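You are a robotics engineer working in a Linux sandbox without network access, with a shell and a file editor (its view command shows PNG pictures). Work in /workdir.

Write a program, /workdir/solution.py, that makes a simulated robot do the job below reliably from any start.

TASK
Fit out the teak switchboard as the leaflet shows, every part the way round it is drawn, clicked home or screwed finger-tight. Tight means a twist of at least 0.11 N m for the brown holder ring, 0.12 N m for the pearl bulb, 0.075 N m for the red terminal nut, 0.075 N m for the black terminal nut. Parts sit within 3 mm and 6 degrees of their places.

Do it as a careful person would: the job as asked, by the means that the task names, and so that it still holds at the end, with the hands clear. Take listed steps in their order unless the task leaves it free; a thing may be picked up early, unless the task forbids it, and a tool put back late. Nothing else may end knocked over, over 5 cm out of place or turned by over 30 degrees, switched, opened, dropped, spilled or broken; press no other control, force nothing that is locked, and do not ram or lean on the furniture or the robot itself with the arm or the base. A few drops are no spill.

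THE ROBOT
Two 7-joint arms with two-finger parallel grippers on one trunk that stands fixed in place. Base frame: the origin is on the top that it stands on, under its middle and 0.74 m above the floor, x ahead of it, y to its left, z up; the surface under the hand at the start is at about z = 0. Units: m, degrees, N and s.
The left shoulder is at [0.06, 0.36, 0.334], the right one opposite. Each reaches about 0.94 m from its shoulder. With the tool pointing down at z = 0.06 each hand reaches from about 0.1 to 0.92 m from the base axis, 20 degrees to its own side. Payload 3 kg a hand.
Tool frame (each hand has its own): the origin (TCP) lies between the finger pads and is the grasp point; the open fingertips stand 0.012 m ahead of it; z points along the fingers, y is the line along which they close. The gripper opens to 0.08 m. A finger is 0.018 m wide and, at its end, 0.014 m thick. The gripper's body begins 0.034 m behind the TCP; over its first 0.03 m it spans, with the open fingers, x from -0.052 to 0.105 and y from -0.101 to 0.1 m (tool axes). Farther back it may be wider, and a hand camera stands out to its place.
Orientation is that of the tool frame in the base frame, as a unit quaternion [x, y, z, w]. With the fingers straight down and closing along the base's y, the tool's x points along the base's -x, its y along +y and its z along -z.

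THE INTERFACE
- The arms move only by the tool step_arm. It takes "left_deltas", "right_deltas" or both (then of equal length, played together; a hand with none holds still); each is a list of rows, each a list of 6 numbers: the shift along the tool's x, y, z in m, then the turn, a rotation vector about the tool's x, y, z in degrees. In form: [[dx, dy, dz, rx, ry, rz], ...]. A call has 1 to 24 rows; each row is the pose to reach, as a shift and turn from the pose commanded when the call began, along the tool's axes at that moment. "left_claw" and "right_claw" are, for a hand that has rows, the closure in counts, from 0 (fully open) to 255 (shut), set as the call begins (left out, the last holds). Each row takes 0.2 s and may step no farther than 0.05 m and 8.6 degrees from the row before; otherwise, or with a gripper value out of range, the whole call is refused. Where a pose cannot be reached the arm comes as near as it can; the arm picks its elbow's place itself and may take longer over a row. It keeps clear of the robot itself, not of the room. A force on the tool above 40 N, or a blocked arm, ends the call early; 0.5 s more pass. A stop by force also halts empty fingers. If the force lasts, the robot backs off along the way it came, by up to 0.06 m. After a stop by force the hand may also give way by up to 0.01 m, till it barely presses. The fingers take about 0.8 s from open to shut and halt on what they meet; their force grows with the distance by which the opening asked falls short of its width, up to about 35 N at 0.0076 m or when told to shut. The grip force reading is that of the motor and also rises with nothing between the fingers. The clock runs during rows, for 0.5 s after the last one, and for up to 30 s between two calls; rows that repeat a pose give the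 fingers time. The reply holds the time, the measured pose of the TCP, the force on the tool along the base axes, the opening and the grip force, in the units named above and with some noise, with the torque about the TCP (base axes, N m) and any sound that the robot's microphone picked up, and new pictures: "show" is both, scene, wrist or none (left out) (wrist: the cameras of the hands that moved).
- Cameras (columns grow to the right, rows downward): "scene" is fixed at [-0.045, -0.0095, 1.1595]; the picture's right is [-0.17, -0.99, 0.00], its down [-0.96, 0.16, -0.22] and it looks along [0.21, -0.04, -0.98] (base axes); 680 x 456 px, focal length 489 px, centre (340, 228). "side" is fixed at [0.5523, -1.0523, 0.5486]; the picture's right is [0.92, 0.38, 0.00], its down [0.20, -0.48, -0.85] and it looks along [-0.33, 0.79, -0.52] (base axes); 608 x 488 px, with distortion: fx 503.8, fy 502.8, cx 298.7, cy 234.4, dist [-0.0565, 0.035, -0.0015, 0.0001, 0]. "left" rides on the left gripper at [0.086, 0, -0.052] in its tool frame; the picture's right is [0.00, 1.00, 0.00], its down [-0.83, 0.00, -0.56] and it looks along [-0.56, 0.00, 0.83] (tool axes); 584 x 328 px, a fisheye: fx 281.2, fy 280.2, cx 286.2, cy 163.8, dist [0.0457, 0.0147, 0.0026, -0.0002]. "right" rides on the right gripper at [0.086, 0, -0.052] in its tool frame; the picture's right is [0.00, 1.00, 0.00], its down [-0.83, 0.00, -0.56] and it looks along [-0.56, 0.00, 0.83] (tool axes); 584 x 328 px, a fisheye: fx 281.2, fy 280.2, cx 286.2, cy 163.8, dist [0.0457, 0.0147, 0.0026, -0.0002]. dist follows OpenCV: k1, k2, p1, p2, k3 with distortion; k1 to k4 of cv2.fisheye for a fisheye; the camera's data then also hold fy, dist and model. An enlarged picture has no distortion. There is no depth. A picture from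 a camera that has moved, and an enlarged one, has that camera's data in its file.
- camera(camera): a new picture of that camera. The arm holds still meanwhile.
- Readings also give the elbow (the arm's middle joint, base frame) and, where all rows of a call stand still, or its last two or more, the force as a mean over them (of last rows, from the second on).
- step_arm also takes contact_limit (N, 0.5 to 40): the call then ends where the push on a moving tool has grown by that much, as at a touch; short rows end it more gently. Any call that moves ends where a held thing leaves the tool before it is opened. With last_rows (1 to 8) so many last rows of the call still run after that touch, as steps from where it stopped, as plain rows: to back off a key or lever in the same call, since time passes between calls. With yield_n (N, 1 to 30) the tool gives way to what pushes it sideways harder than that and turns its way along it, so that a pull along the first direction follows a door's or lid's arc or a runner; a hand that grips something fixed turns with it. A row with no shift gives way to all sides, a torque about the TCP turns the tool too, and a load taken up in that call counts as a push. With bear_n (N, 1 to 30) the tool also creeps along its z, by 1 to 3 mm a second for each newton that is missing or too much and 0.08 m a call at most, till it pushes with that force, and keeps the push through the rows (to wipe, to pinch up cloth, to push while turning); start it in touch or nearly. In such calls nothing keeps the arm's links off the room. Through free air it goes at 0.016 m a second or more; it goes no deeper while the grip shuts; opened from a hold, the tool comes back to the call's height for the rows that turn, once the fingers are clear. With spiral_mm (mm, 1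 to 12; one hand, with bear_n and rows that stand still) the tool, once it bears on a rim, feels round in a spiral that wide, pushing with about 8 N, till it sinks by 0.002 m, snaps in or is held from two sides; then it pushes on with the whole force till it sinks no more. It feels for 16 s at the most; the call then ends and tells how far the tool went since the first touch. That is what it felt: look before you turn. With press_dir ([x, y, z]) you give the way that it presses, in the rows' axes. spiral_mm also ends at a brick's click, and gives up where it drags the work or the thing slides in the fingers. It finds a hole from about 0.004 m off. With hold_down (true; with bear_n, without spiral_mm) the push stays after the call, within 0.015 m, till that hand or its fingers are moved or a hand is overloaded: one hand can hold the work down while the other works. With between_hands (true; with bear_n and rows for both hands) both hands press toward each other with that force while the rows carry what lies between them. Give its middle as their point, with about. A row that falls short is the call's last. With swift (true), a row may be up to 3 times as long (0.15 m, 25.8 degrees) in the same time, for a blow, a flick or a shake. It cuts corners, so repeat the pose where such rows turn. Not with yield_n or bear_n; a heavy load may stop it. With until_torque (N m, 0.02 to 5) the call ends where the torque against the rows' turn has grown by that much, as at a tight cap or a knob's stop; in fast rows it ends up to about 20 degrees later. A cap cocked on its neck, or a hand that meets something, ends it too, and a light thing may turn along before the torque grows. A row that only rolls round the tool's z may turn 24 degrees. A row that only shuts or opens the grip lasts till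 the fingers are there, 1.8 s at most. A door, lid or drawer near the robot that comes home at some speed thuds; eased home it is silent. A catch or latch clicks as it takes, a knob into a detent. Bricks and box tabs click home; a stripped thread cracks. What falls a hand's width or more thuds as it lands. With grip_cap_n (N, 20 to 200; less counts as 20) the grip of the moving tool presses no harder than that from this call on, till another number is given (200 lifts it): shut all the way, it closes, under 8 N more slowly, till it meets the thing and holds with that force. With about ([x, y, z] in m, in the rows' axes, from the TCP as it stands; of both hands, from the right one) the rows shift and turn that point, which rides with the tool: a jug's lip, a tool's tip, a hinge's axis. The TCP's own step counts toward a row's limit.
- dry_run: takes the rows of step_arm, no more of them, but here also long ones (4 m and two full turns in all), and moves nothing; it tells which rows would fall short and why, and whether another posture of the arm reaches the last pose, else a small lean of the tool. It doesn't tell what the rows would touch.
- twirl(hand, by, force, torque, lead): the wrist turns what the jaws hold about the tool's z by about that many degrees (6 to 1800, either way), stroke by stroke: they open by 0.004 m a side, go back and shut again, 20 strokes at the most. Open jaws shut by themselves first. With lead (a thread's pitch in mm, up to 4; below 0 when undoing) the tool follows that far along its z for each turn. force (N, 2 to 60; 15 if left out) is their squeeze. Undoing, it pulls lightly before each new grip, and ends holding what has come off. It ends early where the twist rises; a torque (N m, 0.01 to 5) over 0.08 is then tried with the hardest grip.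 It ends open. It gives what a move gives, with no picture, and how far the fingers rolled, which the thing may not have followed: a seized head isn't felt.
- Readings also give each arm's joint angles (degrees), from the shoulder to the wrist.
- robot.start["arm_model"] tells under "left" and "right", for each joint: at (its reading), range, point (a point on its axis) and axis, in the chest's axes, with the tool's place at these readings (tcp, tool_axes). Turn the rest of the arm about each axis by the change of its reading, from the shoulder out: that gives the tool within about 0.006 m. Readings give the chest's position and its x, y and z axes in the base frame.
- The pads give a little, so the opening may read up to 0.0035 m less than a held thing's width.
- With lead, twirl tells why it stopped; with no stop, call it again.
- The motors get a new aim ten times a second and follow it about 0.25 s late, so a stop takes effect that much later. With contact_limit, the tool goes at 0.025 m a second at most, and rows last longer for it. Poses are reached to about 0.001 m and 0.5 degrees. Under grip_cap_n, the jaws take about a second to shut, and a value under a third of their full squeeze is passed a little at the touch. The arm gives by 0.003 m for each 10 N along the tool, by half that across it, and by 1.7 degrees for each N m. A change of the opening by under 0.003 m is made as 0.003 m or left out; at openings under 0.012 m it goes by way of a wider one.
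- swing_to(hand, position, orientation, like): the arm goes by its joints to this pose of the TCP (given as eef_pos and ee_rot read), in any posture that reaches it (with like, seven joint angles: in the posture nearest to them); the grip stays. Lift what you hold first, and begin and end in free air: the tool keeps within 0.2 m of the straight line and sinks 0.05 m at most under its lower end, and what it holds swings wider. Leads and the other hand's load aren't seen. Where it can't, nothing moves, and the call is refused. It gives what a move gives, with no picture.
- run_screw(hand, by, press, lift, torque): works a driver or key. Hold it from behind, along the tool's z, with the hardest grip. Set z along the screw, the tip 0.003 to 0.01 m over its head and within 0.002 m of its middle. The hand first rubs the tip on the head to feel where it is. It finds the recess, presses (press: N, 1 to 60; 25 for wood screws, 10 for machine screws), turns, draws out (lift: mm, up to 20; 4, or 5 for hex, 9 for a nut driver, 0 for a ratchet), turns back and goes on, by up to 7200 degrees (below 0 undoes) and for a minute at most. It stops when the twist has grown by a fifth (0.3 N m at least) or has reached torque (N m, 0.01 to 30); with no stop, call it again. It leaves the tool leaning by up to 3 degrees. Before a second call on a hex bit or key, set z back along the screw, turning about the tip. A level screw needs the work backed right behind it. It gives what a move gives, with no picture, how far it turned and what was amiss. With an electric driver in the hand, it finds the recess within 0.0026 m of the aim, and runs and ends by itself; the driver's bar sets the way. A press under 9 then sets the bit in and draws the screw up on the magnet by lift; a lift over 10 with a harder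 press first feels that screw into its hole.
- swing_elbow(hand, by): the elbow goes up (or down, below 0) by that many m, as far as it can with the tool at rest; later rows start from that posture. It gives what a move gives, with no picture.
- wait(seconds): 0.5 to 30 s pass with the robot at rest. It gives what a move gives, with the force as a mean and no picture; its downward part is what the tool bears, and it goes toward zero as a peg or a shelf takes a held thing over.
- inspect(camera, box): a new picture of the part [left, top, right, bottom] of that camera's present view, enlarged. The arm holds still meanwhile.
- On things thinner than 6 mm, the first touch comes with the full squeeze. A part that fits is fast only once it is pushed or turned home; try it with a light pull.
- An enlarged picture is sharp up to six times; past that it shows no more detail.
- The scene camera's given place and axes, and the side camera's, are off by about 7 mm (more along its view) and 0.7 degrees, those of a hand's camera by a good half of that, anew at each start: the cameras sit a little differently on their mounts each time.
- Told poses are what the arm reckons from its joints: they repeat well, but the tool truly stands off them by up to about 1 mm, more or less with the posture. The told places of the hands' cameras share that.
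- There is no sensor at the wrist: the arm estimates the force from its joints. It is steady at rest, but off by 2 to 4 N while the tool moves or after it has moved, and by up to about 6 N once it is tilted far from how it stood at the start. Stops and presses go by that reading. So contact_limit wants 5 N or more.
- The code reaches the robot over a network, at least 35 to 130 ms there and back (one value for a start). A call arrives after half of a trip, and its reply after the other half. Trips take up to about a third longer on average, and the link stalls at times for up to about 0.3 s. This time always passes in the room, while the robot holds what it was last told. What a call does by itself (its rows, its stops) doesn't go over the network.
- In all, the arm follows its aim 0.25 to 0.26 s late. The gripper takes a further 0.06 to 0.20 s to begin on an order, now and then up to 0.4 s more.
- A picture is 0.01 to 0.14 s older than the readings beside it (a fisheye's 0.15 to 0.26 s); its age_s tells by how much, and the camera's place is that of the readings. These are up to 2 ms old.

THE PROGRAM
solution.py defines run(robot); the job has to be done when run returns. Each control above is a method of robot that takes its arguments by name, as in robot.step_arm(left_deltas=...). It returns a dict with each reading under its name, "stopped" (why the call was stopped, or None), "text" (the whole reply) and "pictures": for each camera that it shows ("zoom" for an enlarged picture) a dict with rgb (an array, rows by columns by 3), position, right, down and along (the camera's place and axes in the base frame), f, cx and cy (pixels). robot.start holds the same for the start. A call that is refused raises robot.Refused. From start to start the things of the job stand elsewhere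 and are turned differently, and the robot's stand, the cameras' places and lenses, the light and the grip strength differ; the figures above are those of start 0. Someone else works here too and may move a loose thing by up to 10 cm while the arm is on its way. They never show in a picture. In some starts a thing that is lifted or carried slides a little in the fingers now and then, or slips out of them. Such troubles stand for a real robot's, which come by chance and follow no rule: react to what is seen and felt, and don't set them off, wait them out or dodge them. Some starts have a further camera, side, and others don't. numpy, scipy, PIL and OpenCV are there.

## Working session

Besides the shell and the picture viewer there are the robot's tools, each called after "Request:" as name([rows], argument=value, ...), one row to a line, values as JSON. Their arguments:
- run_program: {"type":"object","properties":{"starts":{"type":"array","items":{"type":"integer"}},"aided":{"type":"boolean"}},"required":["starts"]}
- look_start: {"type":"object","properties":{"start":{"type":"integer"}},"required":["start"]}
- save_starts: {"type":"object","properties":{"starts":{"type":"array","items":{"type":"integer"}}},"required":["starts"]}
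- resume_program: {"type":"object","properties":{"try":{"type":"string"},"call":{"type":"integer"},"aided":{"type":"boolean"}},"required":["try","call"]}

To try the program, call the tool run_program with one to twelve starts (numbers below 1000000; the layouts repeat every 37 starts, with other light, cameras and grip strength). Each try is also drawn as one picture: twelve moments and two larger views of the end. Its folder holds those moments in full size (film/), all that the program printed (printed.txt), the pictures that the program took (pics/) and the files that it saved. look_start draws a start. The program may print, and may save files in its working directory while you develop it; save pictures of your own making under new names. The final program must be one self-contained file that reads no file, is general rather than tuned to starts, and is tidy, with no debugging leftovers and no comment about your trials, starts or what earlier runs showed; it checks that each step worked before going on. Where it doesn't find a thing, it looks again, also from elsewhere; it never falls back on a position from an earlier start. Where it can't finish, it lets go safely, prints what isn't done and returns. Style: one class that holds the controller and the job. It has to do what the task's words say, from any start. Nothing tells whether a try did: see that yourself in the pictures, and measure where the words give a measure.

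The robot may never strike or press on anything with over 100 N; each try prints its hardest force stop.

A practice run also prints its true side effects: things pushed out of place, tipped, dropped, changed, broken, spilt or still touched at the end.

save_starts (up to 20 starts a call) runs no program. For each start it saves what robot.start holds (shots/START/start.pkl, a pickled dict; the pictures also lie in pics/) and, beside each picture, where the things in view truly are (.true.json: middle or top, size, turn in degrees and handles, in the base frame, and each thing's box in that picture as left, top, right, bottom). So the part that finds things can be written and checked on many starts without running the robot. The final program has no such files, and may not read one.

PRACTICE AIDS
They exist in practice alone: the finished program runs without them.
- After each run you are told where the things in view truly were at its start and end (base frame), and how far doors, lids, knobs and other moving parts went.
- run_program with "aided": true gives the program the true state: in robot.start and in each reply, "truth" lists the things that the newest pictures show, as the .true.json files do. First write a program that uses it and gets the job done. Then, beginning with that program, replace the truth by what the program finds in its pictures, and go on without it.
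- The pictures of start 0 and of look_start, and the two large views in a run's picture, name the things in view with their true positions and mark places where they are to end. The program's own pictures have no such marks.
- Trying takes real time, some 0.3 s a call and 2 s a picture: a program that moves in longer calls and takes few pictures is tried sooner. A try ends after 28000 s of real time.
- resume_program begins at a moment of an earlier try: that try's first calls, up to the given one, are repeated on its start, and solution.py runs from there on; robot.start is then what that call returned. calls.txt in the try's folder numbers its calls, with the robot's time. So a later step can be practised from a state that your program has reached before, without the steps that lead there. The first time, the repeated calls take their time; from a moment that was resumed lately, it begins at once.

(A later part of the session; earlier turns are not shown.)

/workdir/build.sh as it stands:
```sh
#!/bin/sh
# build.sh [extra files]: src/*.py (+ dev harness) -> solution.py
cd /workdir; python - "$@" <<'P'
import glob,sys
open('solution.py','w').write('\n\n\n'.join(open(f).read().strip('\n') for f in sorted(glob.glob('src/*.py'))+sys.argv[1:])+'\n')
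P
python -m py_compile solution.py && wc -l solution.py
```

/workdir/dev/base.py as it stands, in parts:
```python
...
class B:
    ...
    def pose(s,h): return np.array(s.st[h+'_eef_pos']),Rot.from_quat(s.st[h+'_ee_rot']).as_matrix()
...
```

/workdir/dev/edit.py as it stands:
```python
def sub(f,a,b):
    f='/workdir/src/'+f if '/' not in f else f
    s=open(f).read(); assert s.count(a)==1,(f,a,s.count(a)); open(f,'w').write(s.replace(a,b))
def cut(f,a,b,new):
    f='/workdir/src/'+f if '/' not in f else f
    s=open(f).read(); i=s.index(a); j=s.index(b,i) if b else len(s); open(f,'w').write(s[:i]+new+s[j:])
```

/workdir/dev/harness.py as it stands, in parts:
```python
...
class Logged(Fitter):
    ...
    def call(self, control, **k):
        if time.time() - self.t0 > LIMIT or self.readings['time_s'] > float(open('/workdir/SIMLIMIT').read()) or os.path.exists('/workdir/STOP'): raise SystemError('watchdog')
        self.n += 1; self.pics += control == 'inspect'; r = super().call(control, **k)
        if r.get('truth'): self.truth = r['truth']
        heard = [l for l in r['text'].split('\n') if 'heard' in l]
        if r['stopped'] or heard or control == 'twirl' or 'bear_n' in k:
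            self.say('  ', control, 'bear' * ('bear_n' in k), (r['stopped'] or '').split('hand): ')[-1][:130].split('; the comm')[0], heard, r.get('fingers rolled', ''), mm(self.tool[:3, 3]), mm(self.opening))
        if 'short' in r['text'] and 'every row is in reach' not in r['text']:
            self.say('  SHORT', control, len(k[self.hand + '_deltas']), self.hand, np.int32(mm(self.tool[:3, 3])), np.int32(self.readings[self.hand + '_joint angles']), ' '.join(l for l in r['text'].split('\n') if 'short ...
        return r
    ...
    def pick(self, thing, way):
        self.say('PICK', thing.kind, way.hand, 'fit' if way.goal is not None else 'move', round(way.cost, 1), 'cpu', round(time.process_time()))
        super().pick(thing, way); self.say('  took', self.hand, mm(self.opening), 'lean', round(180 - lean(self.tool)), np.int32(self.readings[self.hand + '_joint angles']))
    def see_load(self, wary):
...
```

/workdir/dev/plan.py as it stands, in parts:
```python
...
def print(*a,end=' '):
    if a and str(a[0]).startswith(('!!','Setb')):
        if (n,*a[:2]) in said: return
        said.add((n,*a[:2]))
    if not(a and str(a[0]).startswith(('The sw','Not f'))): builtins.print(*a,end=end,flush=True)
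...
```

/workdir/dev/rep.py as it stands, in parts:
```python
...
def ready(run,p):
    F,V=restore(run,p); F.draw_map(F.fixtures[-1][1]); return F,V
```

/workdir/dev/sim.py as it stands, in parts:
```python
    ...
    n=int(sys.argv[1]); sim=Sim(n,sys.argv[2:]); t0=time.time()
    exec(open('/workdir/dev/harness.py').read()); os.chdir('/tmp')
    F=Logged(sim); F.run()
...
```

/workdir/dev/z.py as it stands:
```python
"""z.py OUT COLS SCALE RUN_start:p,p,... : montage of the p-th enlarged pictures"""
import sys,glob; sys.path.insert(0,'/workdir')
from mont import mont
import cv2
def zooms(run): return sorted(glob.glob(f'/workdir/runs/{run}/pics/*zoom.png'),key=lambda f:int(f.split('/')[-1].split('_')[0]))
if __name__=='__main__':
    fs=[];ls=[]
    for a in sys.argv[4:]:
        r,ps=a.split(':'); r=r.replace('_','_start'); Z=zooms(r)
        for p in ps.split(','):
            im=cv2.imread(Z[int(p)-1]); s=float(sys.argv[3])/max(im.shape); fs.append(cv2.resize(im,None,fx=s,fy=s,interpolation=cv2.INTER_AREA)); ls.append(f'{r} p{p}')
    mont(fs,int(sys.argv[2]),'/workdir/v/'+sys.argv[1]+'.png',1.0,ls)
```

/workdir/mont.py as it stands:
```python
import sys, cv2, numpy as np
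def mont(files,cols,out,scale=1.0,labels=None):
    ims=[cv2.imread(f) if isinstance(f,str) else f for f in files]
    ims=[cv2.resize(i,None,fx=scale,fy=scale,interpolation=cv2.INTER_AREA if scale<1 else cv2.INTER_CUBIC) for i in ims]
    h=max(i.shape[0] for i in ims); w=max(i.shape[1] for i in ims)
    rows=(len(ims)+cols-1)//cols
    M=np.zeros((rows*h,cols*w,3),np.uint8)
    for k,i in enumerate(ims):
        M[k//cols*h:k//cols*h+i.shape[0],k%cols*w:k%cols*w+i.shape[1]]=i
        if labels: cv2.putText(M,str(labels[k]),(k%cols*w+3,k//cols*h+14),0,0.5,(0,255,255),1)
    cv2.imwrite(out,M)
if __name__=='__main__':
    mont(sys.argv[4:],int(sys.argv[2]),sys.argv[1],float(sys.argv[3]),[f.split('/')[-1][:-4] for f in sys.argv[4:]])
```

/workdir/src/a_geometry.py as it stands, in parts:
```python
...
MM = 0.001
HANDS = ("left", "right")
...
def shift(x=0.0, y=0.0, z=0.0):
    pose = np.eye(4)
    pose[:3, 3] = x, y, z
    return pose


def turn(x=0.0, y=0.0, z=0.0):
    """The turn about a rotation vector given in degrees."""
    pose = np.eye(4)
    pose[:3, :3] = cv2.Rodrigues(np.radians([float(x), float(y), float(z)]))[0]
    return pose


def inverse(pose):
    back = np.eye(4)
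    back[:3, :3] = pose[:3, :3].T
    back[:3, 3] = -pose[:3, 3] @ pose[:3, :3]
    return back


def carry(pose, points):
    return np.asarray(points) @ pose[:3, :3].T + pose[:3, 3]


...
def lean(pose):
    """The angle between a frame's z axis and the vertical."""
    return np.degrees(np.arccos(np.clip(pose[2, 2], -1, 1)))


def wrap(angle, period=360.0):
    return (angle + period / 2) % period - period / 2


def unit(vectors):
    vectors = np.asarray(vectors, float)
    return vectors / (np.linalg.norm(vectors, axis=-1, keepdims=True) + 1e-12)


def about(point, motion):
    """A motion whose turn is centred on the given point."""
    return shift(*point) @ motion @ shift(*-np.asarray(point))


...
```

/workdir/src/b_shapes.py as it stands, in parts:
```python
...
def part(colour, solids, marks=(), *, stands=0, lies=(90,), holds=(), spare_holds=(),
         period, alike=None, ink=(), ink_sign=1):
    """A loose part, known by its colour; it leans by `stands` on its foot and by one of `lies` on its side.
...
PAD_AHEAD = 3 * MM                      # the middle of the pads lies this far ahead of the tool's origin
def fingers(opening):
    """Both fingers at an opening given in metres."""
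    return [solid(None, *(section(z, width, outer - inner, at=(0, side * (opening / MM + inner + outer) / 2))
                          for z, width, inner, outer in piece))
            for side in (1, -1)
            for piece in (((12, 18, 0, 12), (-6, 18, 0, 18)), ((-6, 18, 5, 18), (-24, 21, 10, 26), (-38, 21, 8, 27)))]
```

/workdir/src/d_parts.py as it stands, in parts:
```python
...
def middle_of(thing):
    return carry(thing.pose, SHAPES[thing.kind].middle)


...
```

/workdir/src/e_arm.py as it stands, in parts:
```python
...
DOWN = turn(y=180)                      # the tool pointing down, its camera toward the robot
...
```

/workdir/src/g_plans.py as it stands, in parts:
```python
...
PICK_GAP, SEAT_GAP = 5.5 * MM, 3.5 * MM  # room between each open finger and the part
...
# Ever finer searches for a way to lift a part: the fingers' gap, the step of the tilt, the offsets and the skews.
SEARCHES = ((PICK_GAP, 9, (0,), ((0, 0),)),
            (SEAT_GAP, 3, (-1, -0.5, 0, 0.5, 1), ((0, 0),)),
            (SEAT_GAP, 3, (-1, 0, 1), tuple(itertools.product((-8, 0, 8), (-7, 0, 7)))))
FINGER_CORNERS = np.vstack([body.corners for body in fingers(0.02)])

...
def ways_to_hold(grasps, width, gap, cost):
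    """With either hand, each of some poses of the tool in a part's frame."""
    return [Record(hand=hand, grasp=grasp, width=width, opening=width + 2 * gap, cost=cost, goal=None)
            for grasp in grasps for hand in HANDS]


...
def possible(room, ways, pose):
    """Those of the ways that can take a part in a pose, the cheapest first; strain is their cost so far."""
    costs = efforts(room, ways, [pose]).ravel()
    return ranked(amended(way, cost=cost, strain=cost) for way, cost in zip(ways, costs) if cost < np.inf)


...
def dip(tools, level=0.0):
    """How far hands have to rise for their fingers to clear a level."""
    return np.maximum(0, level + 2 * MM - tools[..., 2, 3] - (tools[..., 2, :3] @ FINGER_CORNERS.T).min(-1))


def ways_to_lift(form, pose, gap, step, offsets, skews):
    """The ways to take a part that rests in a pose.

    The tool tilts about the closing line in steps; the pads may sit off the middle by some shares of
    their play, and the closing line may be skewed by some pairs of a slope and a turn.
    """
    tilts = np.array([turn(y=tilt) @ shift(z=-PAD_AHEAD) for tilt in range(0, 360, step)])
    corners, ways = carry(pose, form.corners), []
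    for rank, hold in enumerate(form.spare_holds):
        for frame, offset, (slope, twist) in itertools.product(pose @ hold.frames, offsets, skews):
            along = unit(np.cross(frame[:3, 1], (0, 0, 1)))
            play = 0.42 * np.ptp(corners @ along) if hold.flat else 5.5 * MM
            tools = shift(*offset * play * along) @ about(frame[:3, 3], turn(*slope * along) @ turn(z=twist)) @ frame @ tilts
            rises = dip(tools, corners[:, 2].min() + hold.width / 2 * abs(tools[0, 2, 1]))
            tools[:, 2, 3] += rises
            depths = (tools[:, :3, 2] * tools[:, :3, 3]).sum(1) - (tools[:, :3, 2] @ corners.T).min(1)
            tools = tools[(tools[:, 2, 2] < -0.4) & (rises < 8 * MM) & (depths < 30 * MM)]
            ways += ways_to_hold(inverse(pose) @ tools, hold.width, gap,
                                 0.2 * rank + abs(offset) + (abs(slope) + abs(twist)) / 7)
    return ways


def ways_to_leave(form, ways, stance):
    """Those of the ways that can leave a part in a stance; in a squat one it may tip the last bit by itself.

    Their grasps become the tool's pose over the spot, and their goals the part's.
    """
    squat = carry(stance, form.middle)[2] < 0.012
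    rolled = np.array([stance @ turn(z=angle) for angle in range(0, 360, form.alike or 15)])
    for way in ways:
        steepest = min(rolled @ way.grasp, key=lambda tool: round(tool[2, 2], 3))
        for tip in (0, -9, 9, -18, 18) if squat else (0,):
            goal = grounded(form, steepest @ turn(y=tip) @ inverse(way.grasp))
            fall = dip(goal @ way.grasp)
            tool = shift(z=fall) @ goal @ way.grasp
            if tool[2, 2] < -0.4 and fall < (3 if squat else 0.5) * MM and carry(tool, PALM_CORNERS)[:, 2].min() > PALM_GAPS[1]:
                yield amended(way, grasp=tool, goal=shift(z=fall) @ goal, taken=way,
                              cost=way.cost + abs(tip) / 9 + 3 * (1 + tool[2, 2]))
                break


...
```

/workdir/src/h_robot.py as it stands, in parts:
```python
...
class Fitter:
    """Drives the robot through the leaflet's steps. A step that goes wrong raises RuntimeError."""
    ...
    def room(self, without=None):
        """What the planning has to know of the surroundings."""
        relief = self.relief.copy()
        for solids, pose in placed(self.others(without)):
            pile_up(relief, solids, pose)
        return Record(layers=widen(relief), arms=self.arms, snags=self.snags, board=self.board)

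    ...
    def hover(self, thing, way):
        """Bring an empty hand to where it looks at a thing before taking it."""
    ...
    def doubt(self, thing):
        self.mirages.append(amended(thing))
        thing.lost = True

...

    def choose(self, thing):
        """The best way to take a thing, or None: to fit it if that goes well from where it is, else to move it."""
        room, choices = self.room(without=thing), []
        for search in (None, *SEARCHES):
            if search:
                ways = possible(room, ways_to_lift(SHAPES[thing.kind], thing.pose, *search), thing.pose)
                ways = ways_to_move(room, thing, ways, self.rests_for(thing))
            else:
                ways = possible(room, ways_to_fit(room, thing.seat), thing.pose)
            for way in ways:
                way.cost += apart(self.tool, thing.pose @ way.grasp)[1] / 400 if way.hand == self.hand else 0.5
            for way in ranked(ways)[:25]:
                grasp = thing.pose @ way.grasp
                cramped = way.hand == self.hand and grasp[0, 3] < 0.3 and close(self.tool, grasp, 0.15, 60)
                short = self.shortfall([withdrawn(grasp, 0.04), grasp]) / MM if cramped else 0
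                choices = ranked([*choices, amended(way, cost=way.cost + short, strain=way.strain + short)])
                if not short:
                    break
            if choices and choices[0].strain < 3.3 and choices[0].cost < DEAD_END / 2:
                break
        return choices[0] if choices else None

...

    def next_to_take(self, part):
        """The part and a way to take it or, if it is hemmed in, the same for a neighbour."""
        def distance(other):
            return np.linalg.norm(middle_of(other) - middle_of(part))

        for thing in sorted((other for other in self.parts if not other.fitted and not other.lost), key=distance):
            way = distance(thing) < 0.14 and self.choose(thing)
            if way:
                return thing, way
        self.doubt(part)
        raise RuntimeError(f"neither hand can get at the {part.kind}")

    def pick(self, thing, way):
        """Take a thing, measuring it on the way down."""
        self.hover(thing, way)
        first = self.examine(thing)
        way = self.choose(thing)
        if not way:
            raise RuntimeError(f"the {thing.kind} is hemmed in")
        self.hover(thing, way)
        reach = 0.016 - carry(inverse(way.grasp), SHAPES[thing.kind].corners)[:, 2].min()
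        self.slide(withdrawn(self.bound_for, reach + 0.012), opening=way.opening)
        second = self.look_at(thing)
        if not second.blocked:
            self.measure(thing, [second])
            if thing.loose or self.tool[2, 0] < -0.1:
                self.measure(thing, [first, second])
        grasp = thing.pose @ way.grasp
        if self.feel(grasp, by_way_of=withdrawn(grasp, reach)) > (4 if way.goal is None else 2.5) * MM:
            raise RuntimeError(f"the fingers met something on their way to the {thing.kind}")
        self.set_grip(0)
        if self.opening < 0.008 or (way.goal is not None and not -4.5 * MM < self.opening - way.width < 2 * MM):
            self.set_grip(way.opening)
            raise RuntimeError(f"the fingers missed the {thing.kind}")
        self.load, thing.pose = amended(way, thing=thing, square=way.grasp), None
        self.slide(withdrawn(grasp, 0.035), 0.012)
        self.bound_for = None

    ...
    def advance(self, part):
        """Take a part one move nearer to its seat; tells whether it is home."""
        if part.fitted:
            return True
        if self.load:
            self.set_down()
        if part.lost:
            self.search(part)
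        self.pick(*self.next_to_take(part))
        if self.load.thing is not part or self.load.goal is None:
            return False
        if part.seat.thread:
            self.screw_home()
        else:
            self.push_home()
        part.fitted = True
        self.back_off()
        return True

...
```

View /workdir/v/n57.png

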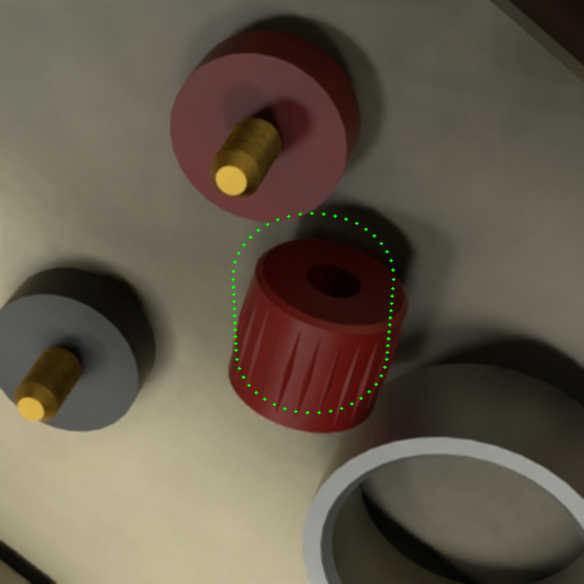

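```bash
cd /workdir; cat > /tmp/e3.py <<'EOF'
exec(open('/workdir/dev/edit.py').read())
sub('g_plans.py','''SEARCHES = ((PICK_GAP, 9, (0,), ((0, 0),)),
            (SEAT_GAP, 3, (-1, -0.5, 0, 0.5, 1), ((0, 0),)),
            (SEAT_GAP, 3, (-1, 0, 1), tuple(itertools.product((-8, 0, 8), (-7, 0, 7)))))
''','''SEARCHES = ((PICK_GAP, 9, (0,), ((0, 0, 0),)),
            (SEAT_GAP, 3, (-1, -0.5, 0, 0.5, 1), ((0, 0, 0),)),
            (SEAT_GAP, 3, (-1, 0, 1), tuple(itertools.product((-8, 0, 8), (-7, 0, 7), (0,)))))
LAST_RESORT = (2.5 * MM, 9, (-1, 0, 1), tuple(itertools.product((0,), range(-75, 91, 15), (0, 5.5 * MM))))
''')
cut('g_plans.py','def ways_to_lift','def ways_to_leave','''def ways_to_lift(form, pose, gap, step, offsets, skews):
    """The ways to take a part that rests in a pose.

    The tool tilts about the closing line in steps; the pads may sit off the middle by some shares of
    their play, and the closing line may be skewed by some sets of a slope, a turn and a lift.
    """
    tilts = np.array([turn(y=tilt) @ shift(z=-PAD_AHEAD) for tilt in range(0, 360, step)])
    corners, ways = carry(pose, form.corners), []
    for rank, hold in enumerate(form.spare_holds):
        for frame, offset, (slope, twist, lift) in itertools.product(pose @ hold.frames, offsets, skews):
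            along = unit(np.cross(frame[:3, 1], (0, 0, 1)))
            play = 0.42 * np.ptp(corners @ along) if hold.flat else 5.5 * MM
            tools = about(frame[:3, 3], turn(*slope * along) @ turn(z=twist)) @ shift(*offset * play * along) @ frame @ tilts
            width = hold.width if abs(twist) < 10 else 2 * np.abs((corners - frame[:3, 3]) @ tools[0, :3, 1]).max()
            rises = dip(tools, corners[:, 2].min() + lift + width / 2 * abs(tools[0, 2, 1]))
            tools[:, 2, 3] += rises
            depths = (tools[:, :3, 2] * tools[:, :3, 3]).sum(1) - (tools[:, :3, 2] @ corners.T).min(1)
            tools = tools[(tools[:, 2, 2] < -0.4) & (rises < 8 * MM + lift / 2) & (depths < 30 * MM) & (width < 0.07)]
            ways += ways_to_hold(inverse(pose) @ tools, width, gap,
                                 0.2 * rank + abs(offset) + (abs(slope) + abs(wrap(twist, 90)) + 2 * lift / MM) / 7)
    return ways


''')
sub('h_robot.py','''        for search in (None, *SEARCHES):
            if search:
''','''        for search in (None, *SEARCHES, LAST_RESORT):
            if search is LAST_RESORT and choices:
                break
            if search:
''')
EOF
python /tmp/e3.py; grep -n "pinch(" src/b_shapes.py | head -20; cat > /tmp/t9.py <<'EOF'
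exec(open('/workdir/dev/rep.py').read())
import time
for run,p,kind in (('021_start57',114,'red nut'),('021_start57',216,'red nut'),('021_start57',217,'red nut'),('021_start50',119,'black nut')):
    F,V=ready(run,p); v=V(p); l=v.l; F.hand=l['hand']; F.load=None
    Fitter.tool=property(lambda s:l['tool']); F.shortfall=lambda r:0
    th=[t for t in F.parts if t.kind==kind][0]
    print(carry(inverse(F.board),middle_of(th))*1e3,(inverse(F.board)@th.pose)[:3,2],th.loose)
    t=time.time(); w=F.choose(th); print(time.time()-t)
    if w:
        g=inverse(F.board)@th.pose@w.grasp; print(w.hand,w.cost,w.strain,w.width,g[:3,3]*1e3,g[:3,1],g[:3,2],lean(w.place))
EOF
OMP_NUM_THREADS=1 python /tmp/t9.py
```

```text
6:def pinch(height, width, across=None):
57:                lies=[85], holds=[pinch(35, 44.6, 90)], period=180,
58:                spare_holds=[pinch(31, 44.6, 90), pinch(31, 24.6, 0), pinch(10, 40.6, 90), pinch(10, 20.6, 0)])
63:                holds=[pinch(35, 44.6, 90), pinch(35, 44.6, 0)], period=360, alike=90, ink=ink, ink_sign=-1,
64:                spare_holds=[pinch(z, width, across) for z, width in ((31, 44.6), (10, 40.6)) for across in (0, 90)])
70:                lies=[84], holds=[pinch(33.4, 20.8)], spare_holds=[pinch(29, 20.8), pinch(10, 15.6)], period=0)
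75:                holds=[pinch(12, 16)], spare_holds=[pinch(12, 16), pinch(3, 16)], period=0)
81:                holds=[pinch(height - 12, diameter)], spare_holds=[pinch(height - 15, diameter), pinch(15, diameter)],
105:        lies=[74, 90, 108], holds=[pinch(32, 13, 0), pinch(32, 40, 90)], period=180,
106:        spare_holds=[pinch(34, 13, 0), pinch(34, 40, 90), pinch(18, 54, 90), pinch(18, 23, 0)]),
115:        holds=[pinch(12.5, 24, 22.5 + 45 * flat) for flat in range(4)], spare_holds=[pinch(12.5, 24), pinch(3.5, 24)],
120:        holds=[pinch(34, 40, 0), pinch(34, 40, 90)], spare_holds=[pinch(32.4, 40, 0), pinch(32.4, 40, 90)],
124:        holds=[pinch(12, 49)], spare_holds=[pinch(12, 49), pinch(4, 49)], period=0),
128:        lies=[78], holds=[pinch(50.8, 45)], spare_holds=[pinch(50.8, 45)], period=0),
[69.6  44.11  8.09] [-0.43  0.9   0.12] 10
2.5029029846191406
right 13.5502204183104 6.594979598430836 0.021621216469459345 [67.95 47.92 20.36] [-0.76 -0.65  0.02] [-0.09  0.08 -0.99] 90.0
[68.9  43.84  7.31] [ 0.49 -0.8  -0.35] 10
3.342782497406006
right 12.28338167726692 3.957530814976997 0.016 [65.69 50.09 19.42] [-0.77 -0.58  0.26] [-0.21 -0.15 -0.97] 89.99999999999999
[70.78 41.68  7.25] [ 0.39 -0.92 -0.06] 10
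2.495292901992798
left 14.154205063764737 7.068607696471058 0.028788237429430385 [73.2  37.71 17.68] [ 0.12  0.99 -0.09] [-0.23 -0.06 -0.97] 90.0
[ 137.04 -163.71  -34.3 ] [-0. -0.  1.] 0
1.5744564533233643
```

```bash
cd /workdir; cat > /tmp/t10.py <<'EOF'
exec(open('/workdir/dev/rep.py').read())
import time
F,V=ready('021_start50',119); l=V(119).l
th=[t for t in F.parts if t.kind=='black nut'][0]; room=F.room(without=th); m=middle_of(th); print(m, [(t.kind,np.int32(middle_of(t)*1e3)) for t in F.things if t.pose is not None and not t.fitted and np.linalg.norm(middle_of(t)-m)<0.2])
for side in (0,0.012,0.027):
  for zz in (0.015,0.02):
    G=[(az,t,s,o) for az in range(0,360,10) for t in range(-66,67,3) for s in {side,-side} for o in (-0.0055,0.0055)]
    ways=[Record(hand=h,g=g,cost=0,opening=0.021+2*side,grasp=shift(z=zz)@turn(z=g[0])@shift(g[3],g[2])@turn(y=g[1])@DOWN) for g in G for h in HANDS]
    P=possible(room,ways,shift(*m[:2])); print(side,zz,len(P),[(w.hand,w.g,round(w.cost,1)) for w in P[:4]])
EOF
OMP_NUM_THREADS=1 python /tmp/t10.py
```

```text
[ 0.17 -0.32  0.01] [('black nut', array([ 166, -317,    7], dtype=int32)), ('grey capacitor', array([ 333, -419,   24], dtype=int32)), ('tester', array([ 261, -482,   19], dtype=int32))]
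0 0.015 0 []
0 0.02 0 []
0.012 0.015 0 []
0.012 0.02 0 []
0.027 0.015 0 []
0.027 0.02 0 []
```

```bash
cd /workdir; cat > /tmp/e4.py <<'EOF'
exec(open('/workdir/dev/edit.py').read())
sub('h_robot.py','''        for search in (None, *SEARCHES, LAST_RESORT):
            if search is LAST_RESORT and choices:
                break
''','''        for search in (None, *searches):
''')
sub('h_robot.py','def choose(self, thing):','def choose(self, thing, searches):')
cut('h_robot.py','    def next_to_take','        self.hover(thing, way)\n        first','''    def pick_for(self, part):
        """Take a part or, if it is hemmed in, one of its neighbours."""
        def distance(other):
            return np.linalg.norm(middle_of(other) - middle_of(part))

        near = [other for other in self.parts if not other.fitted and not other.lost and distance(other) < 0.14]
        for thing, searches in [(thing, SEARCHES) for thing in sorted(near, key=distance)] + [(part, [LAST_RESORT])]:
            way = self.choose(thing, searches)
            if way:
                return self.pick(thing, way, searches)
        self.doubt(part)
        raise RuntimeError(f"neither hand can get at the {part.kind}")

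    def pick(self, thing, way, searches):
        """Take a thing, measuring it on the way down."""
''')
sub('h_robot.py','''        way = self.choose(thing)
        if not way:''','''        way = self.choose(thing, searches)
        if not way:''')
sub('h_robot.py','self.pick(*self.next_to_take(part))','self.pick_for(part)')
sub('g_plans.py','LAST_RESORT = (','# For a wedged part: any closing line, and raised fingers.\nLAST_RESORT = (')
sub('/workdir/dev/harness.py','def pick(self, thing, way):','def pick(self, thing, way, searches):')
sub('/workdir/dev/harness.py','super().pick(thing, way);','super().pick(thing, way, searches);')
EOF
python /tmp/e4.py; grep -n "choose(\|next_to_take\|\.pick(\|def pick" dev/*.py; ./build.sh dev/harness.py; cd /tmp; (OMP_NUM_THREADS=1 timeout 280 python /workdir/dev/sim.py 3 2>&1 | tail -5) ; tail -3 log.txt; grep -c Setback log.txt
```

```text
dev/collect.py:107:        def pick(T):
dev/collect2.py:108:        def pick(T):
dev/exp1.py:14:    def pick(s,h,kind,yaw,height=None,cap=200):
dev/exp1.py:38:        G=s.pick(h,'red switch',61); T=s.put(h,'red switch',G,-90); s.bear(h,15); s.bear(h,28); s.leave(h,52)
dev/exp1.py:39:        G=s.pick(h,'blue pilot light',0); T=s.put(h,'blue pilot light',G,-90); s.bear(h,15); s.bear(h,28); s.leave(h,28)
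dev/exp1.py:40:        G=s.pick(h,'fuse carrier',-60); T=s.put(h,'fuse carrier',G,-90); s.bear(h,15); s.bear(h,28); s.leave(h,20)
dev/exp1.py:43:        G=s.pick(h,'red nut',0); T=s.put(h,'red nut',G,90)
dev/exp1.py:49:        G=s.pick(h,'holder ring',0); T=s.put(h,'holder ring',G,0)
dev/exp1.py:55:        G=s.pick(h,'bulb',0,cap=20); T=s.put(h,'bulb',G,0)
dev/exp2.py:14:    def pick(s,h,kind,yaw,height=None,cap=200):
dev/exp2.py:50:        G=s.pick(h,'fuse carrier',30); T=s.put(h,'fuse carrier',G,0); s.bear(h,15,10); s.bear(h,28,10); pull(); s.leave(h,20)
dev/exp2.py:51:        G=s.pick(h,'white switch',-94); T=s.put(h,'white switch',G,-90,(1.5,0)); s.bear(h,28,3,spiral_mm=3); s.bear(h,28); pull(); s.leave(h,52)
dev/exp2.py:52:        G=s.pick(h,'red switch',61); T=s.put(h,'red switch',G,-90,(2,2)); s.bear(h,28,3,spiral_mm=4); s.bear(h,28); s.leave(h,52)
dev/exp2.py:54:        G=s.pick(h,'grey capacitor',-139); T=s.put(h,'grey capacitor',G,-180); s.bear(h,15,10); s.bear(h,28,10); pull(); s.leave(h,36)
dev/exp2.py:55:        G=s.pick(h,'blue pilot light',0); T=s.put(h,'blue pilot light',G,-90,(2,0)); s.bear(h,28,3,spiral_mm=3); s.bear(h,28); s.leave(h,28)
dev/exp2.py:57:        G=s.pick(h,'grey capacitor',-139); T=s.put(h,'grey capacitor',G,-120); s.bear(h,15,10); s.bear(h,28,10); pull(); s.leave(h,36)
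dev/exp2.py:59:        G=s.pick(h,'holder ring',0); T=s.put(h,'holder ring',G,0)
dev/exp2.py:65:        G=s.pick(h,'regulator',-146); T=s.put(h,'regulator',G,-180); s.bear(h,15,10); s.bear(h,28,10); s.leave(h,52)
dev/exp2.py:66:        G=s.pick(h,'knob',-99); T=s.put(h,'knob',G,-90 if n==117 else -60); s.bear(h,15,10); s.bear(h,28,10); pull(); s.leave(h,32)
dev/exp2.py:68:        G=s.pick(h,'outlet',17+90); T=s.put(h,'outlet',G,0); s.bear(h,28,14); s.leave(h,52)
dev/flip.py:17:            w=F.choose(t)
dev/harness.py:49:    def pick(self, thing, way, searches):
dev/harness.py:51:        super().pick(thing, way, searches); self.say('  took', self.hand, mm(self.opening), 'lean', round(180 - lean(self.tool)), np.int32(self.readings[self.hand + '_joint angles']))
dev/plan.py:25:    def pick(s,t,w):
dev/plan.py:28:        super().pick(t,w)
1992 solution.py
[670 p128 1300s]   load 
   board [ 0.3 -0. ] 0.81
[673 p128 1367s]    twirl  rose to the torque asked for [] 950.0 [416.4 181.4 111.4] 52.7
The switchboard is fitted out.
sim 1378 real 61 pics 128 MB 220 left []tail: cannot open 'log.txt' for reading: No such file or directory
grep: log.txt: No such file or directory
```

```bash
cd /workdir; sed -i 's/w=F.choose(t)/w=F.choose(t,SEARCHES)/' dev/flip.py; python - <<'EOF'
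exec(open('/workdir/dev/edit.py').read())
sub('/workdir/dev/harness.py',"float(open('/workdir/SIMLIMIT').read()) or os.path.exists('/workdir/STOP')","2600")
EOF
./build.sh dev/harness.py; cd /tmp; (OMP_NUM_THREADS=1 timeout 280 python /workdir/dev/sim.py 15 2>&1 | grep "Setback\|fitted\|sim \|Error" | tail -8); cd /workdir; df -h /workdir | tail -1; du -sh runs
```

```text
1992 solution.py
The switchboard is fitted out.
sim 1276 real 55 pics 119 MB 250 left []
/dev/vda        252G  7.1G   75G   9% /
5.4G	runs
```

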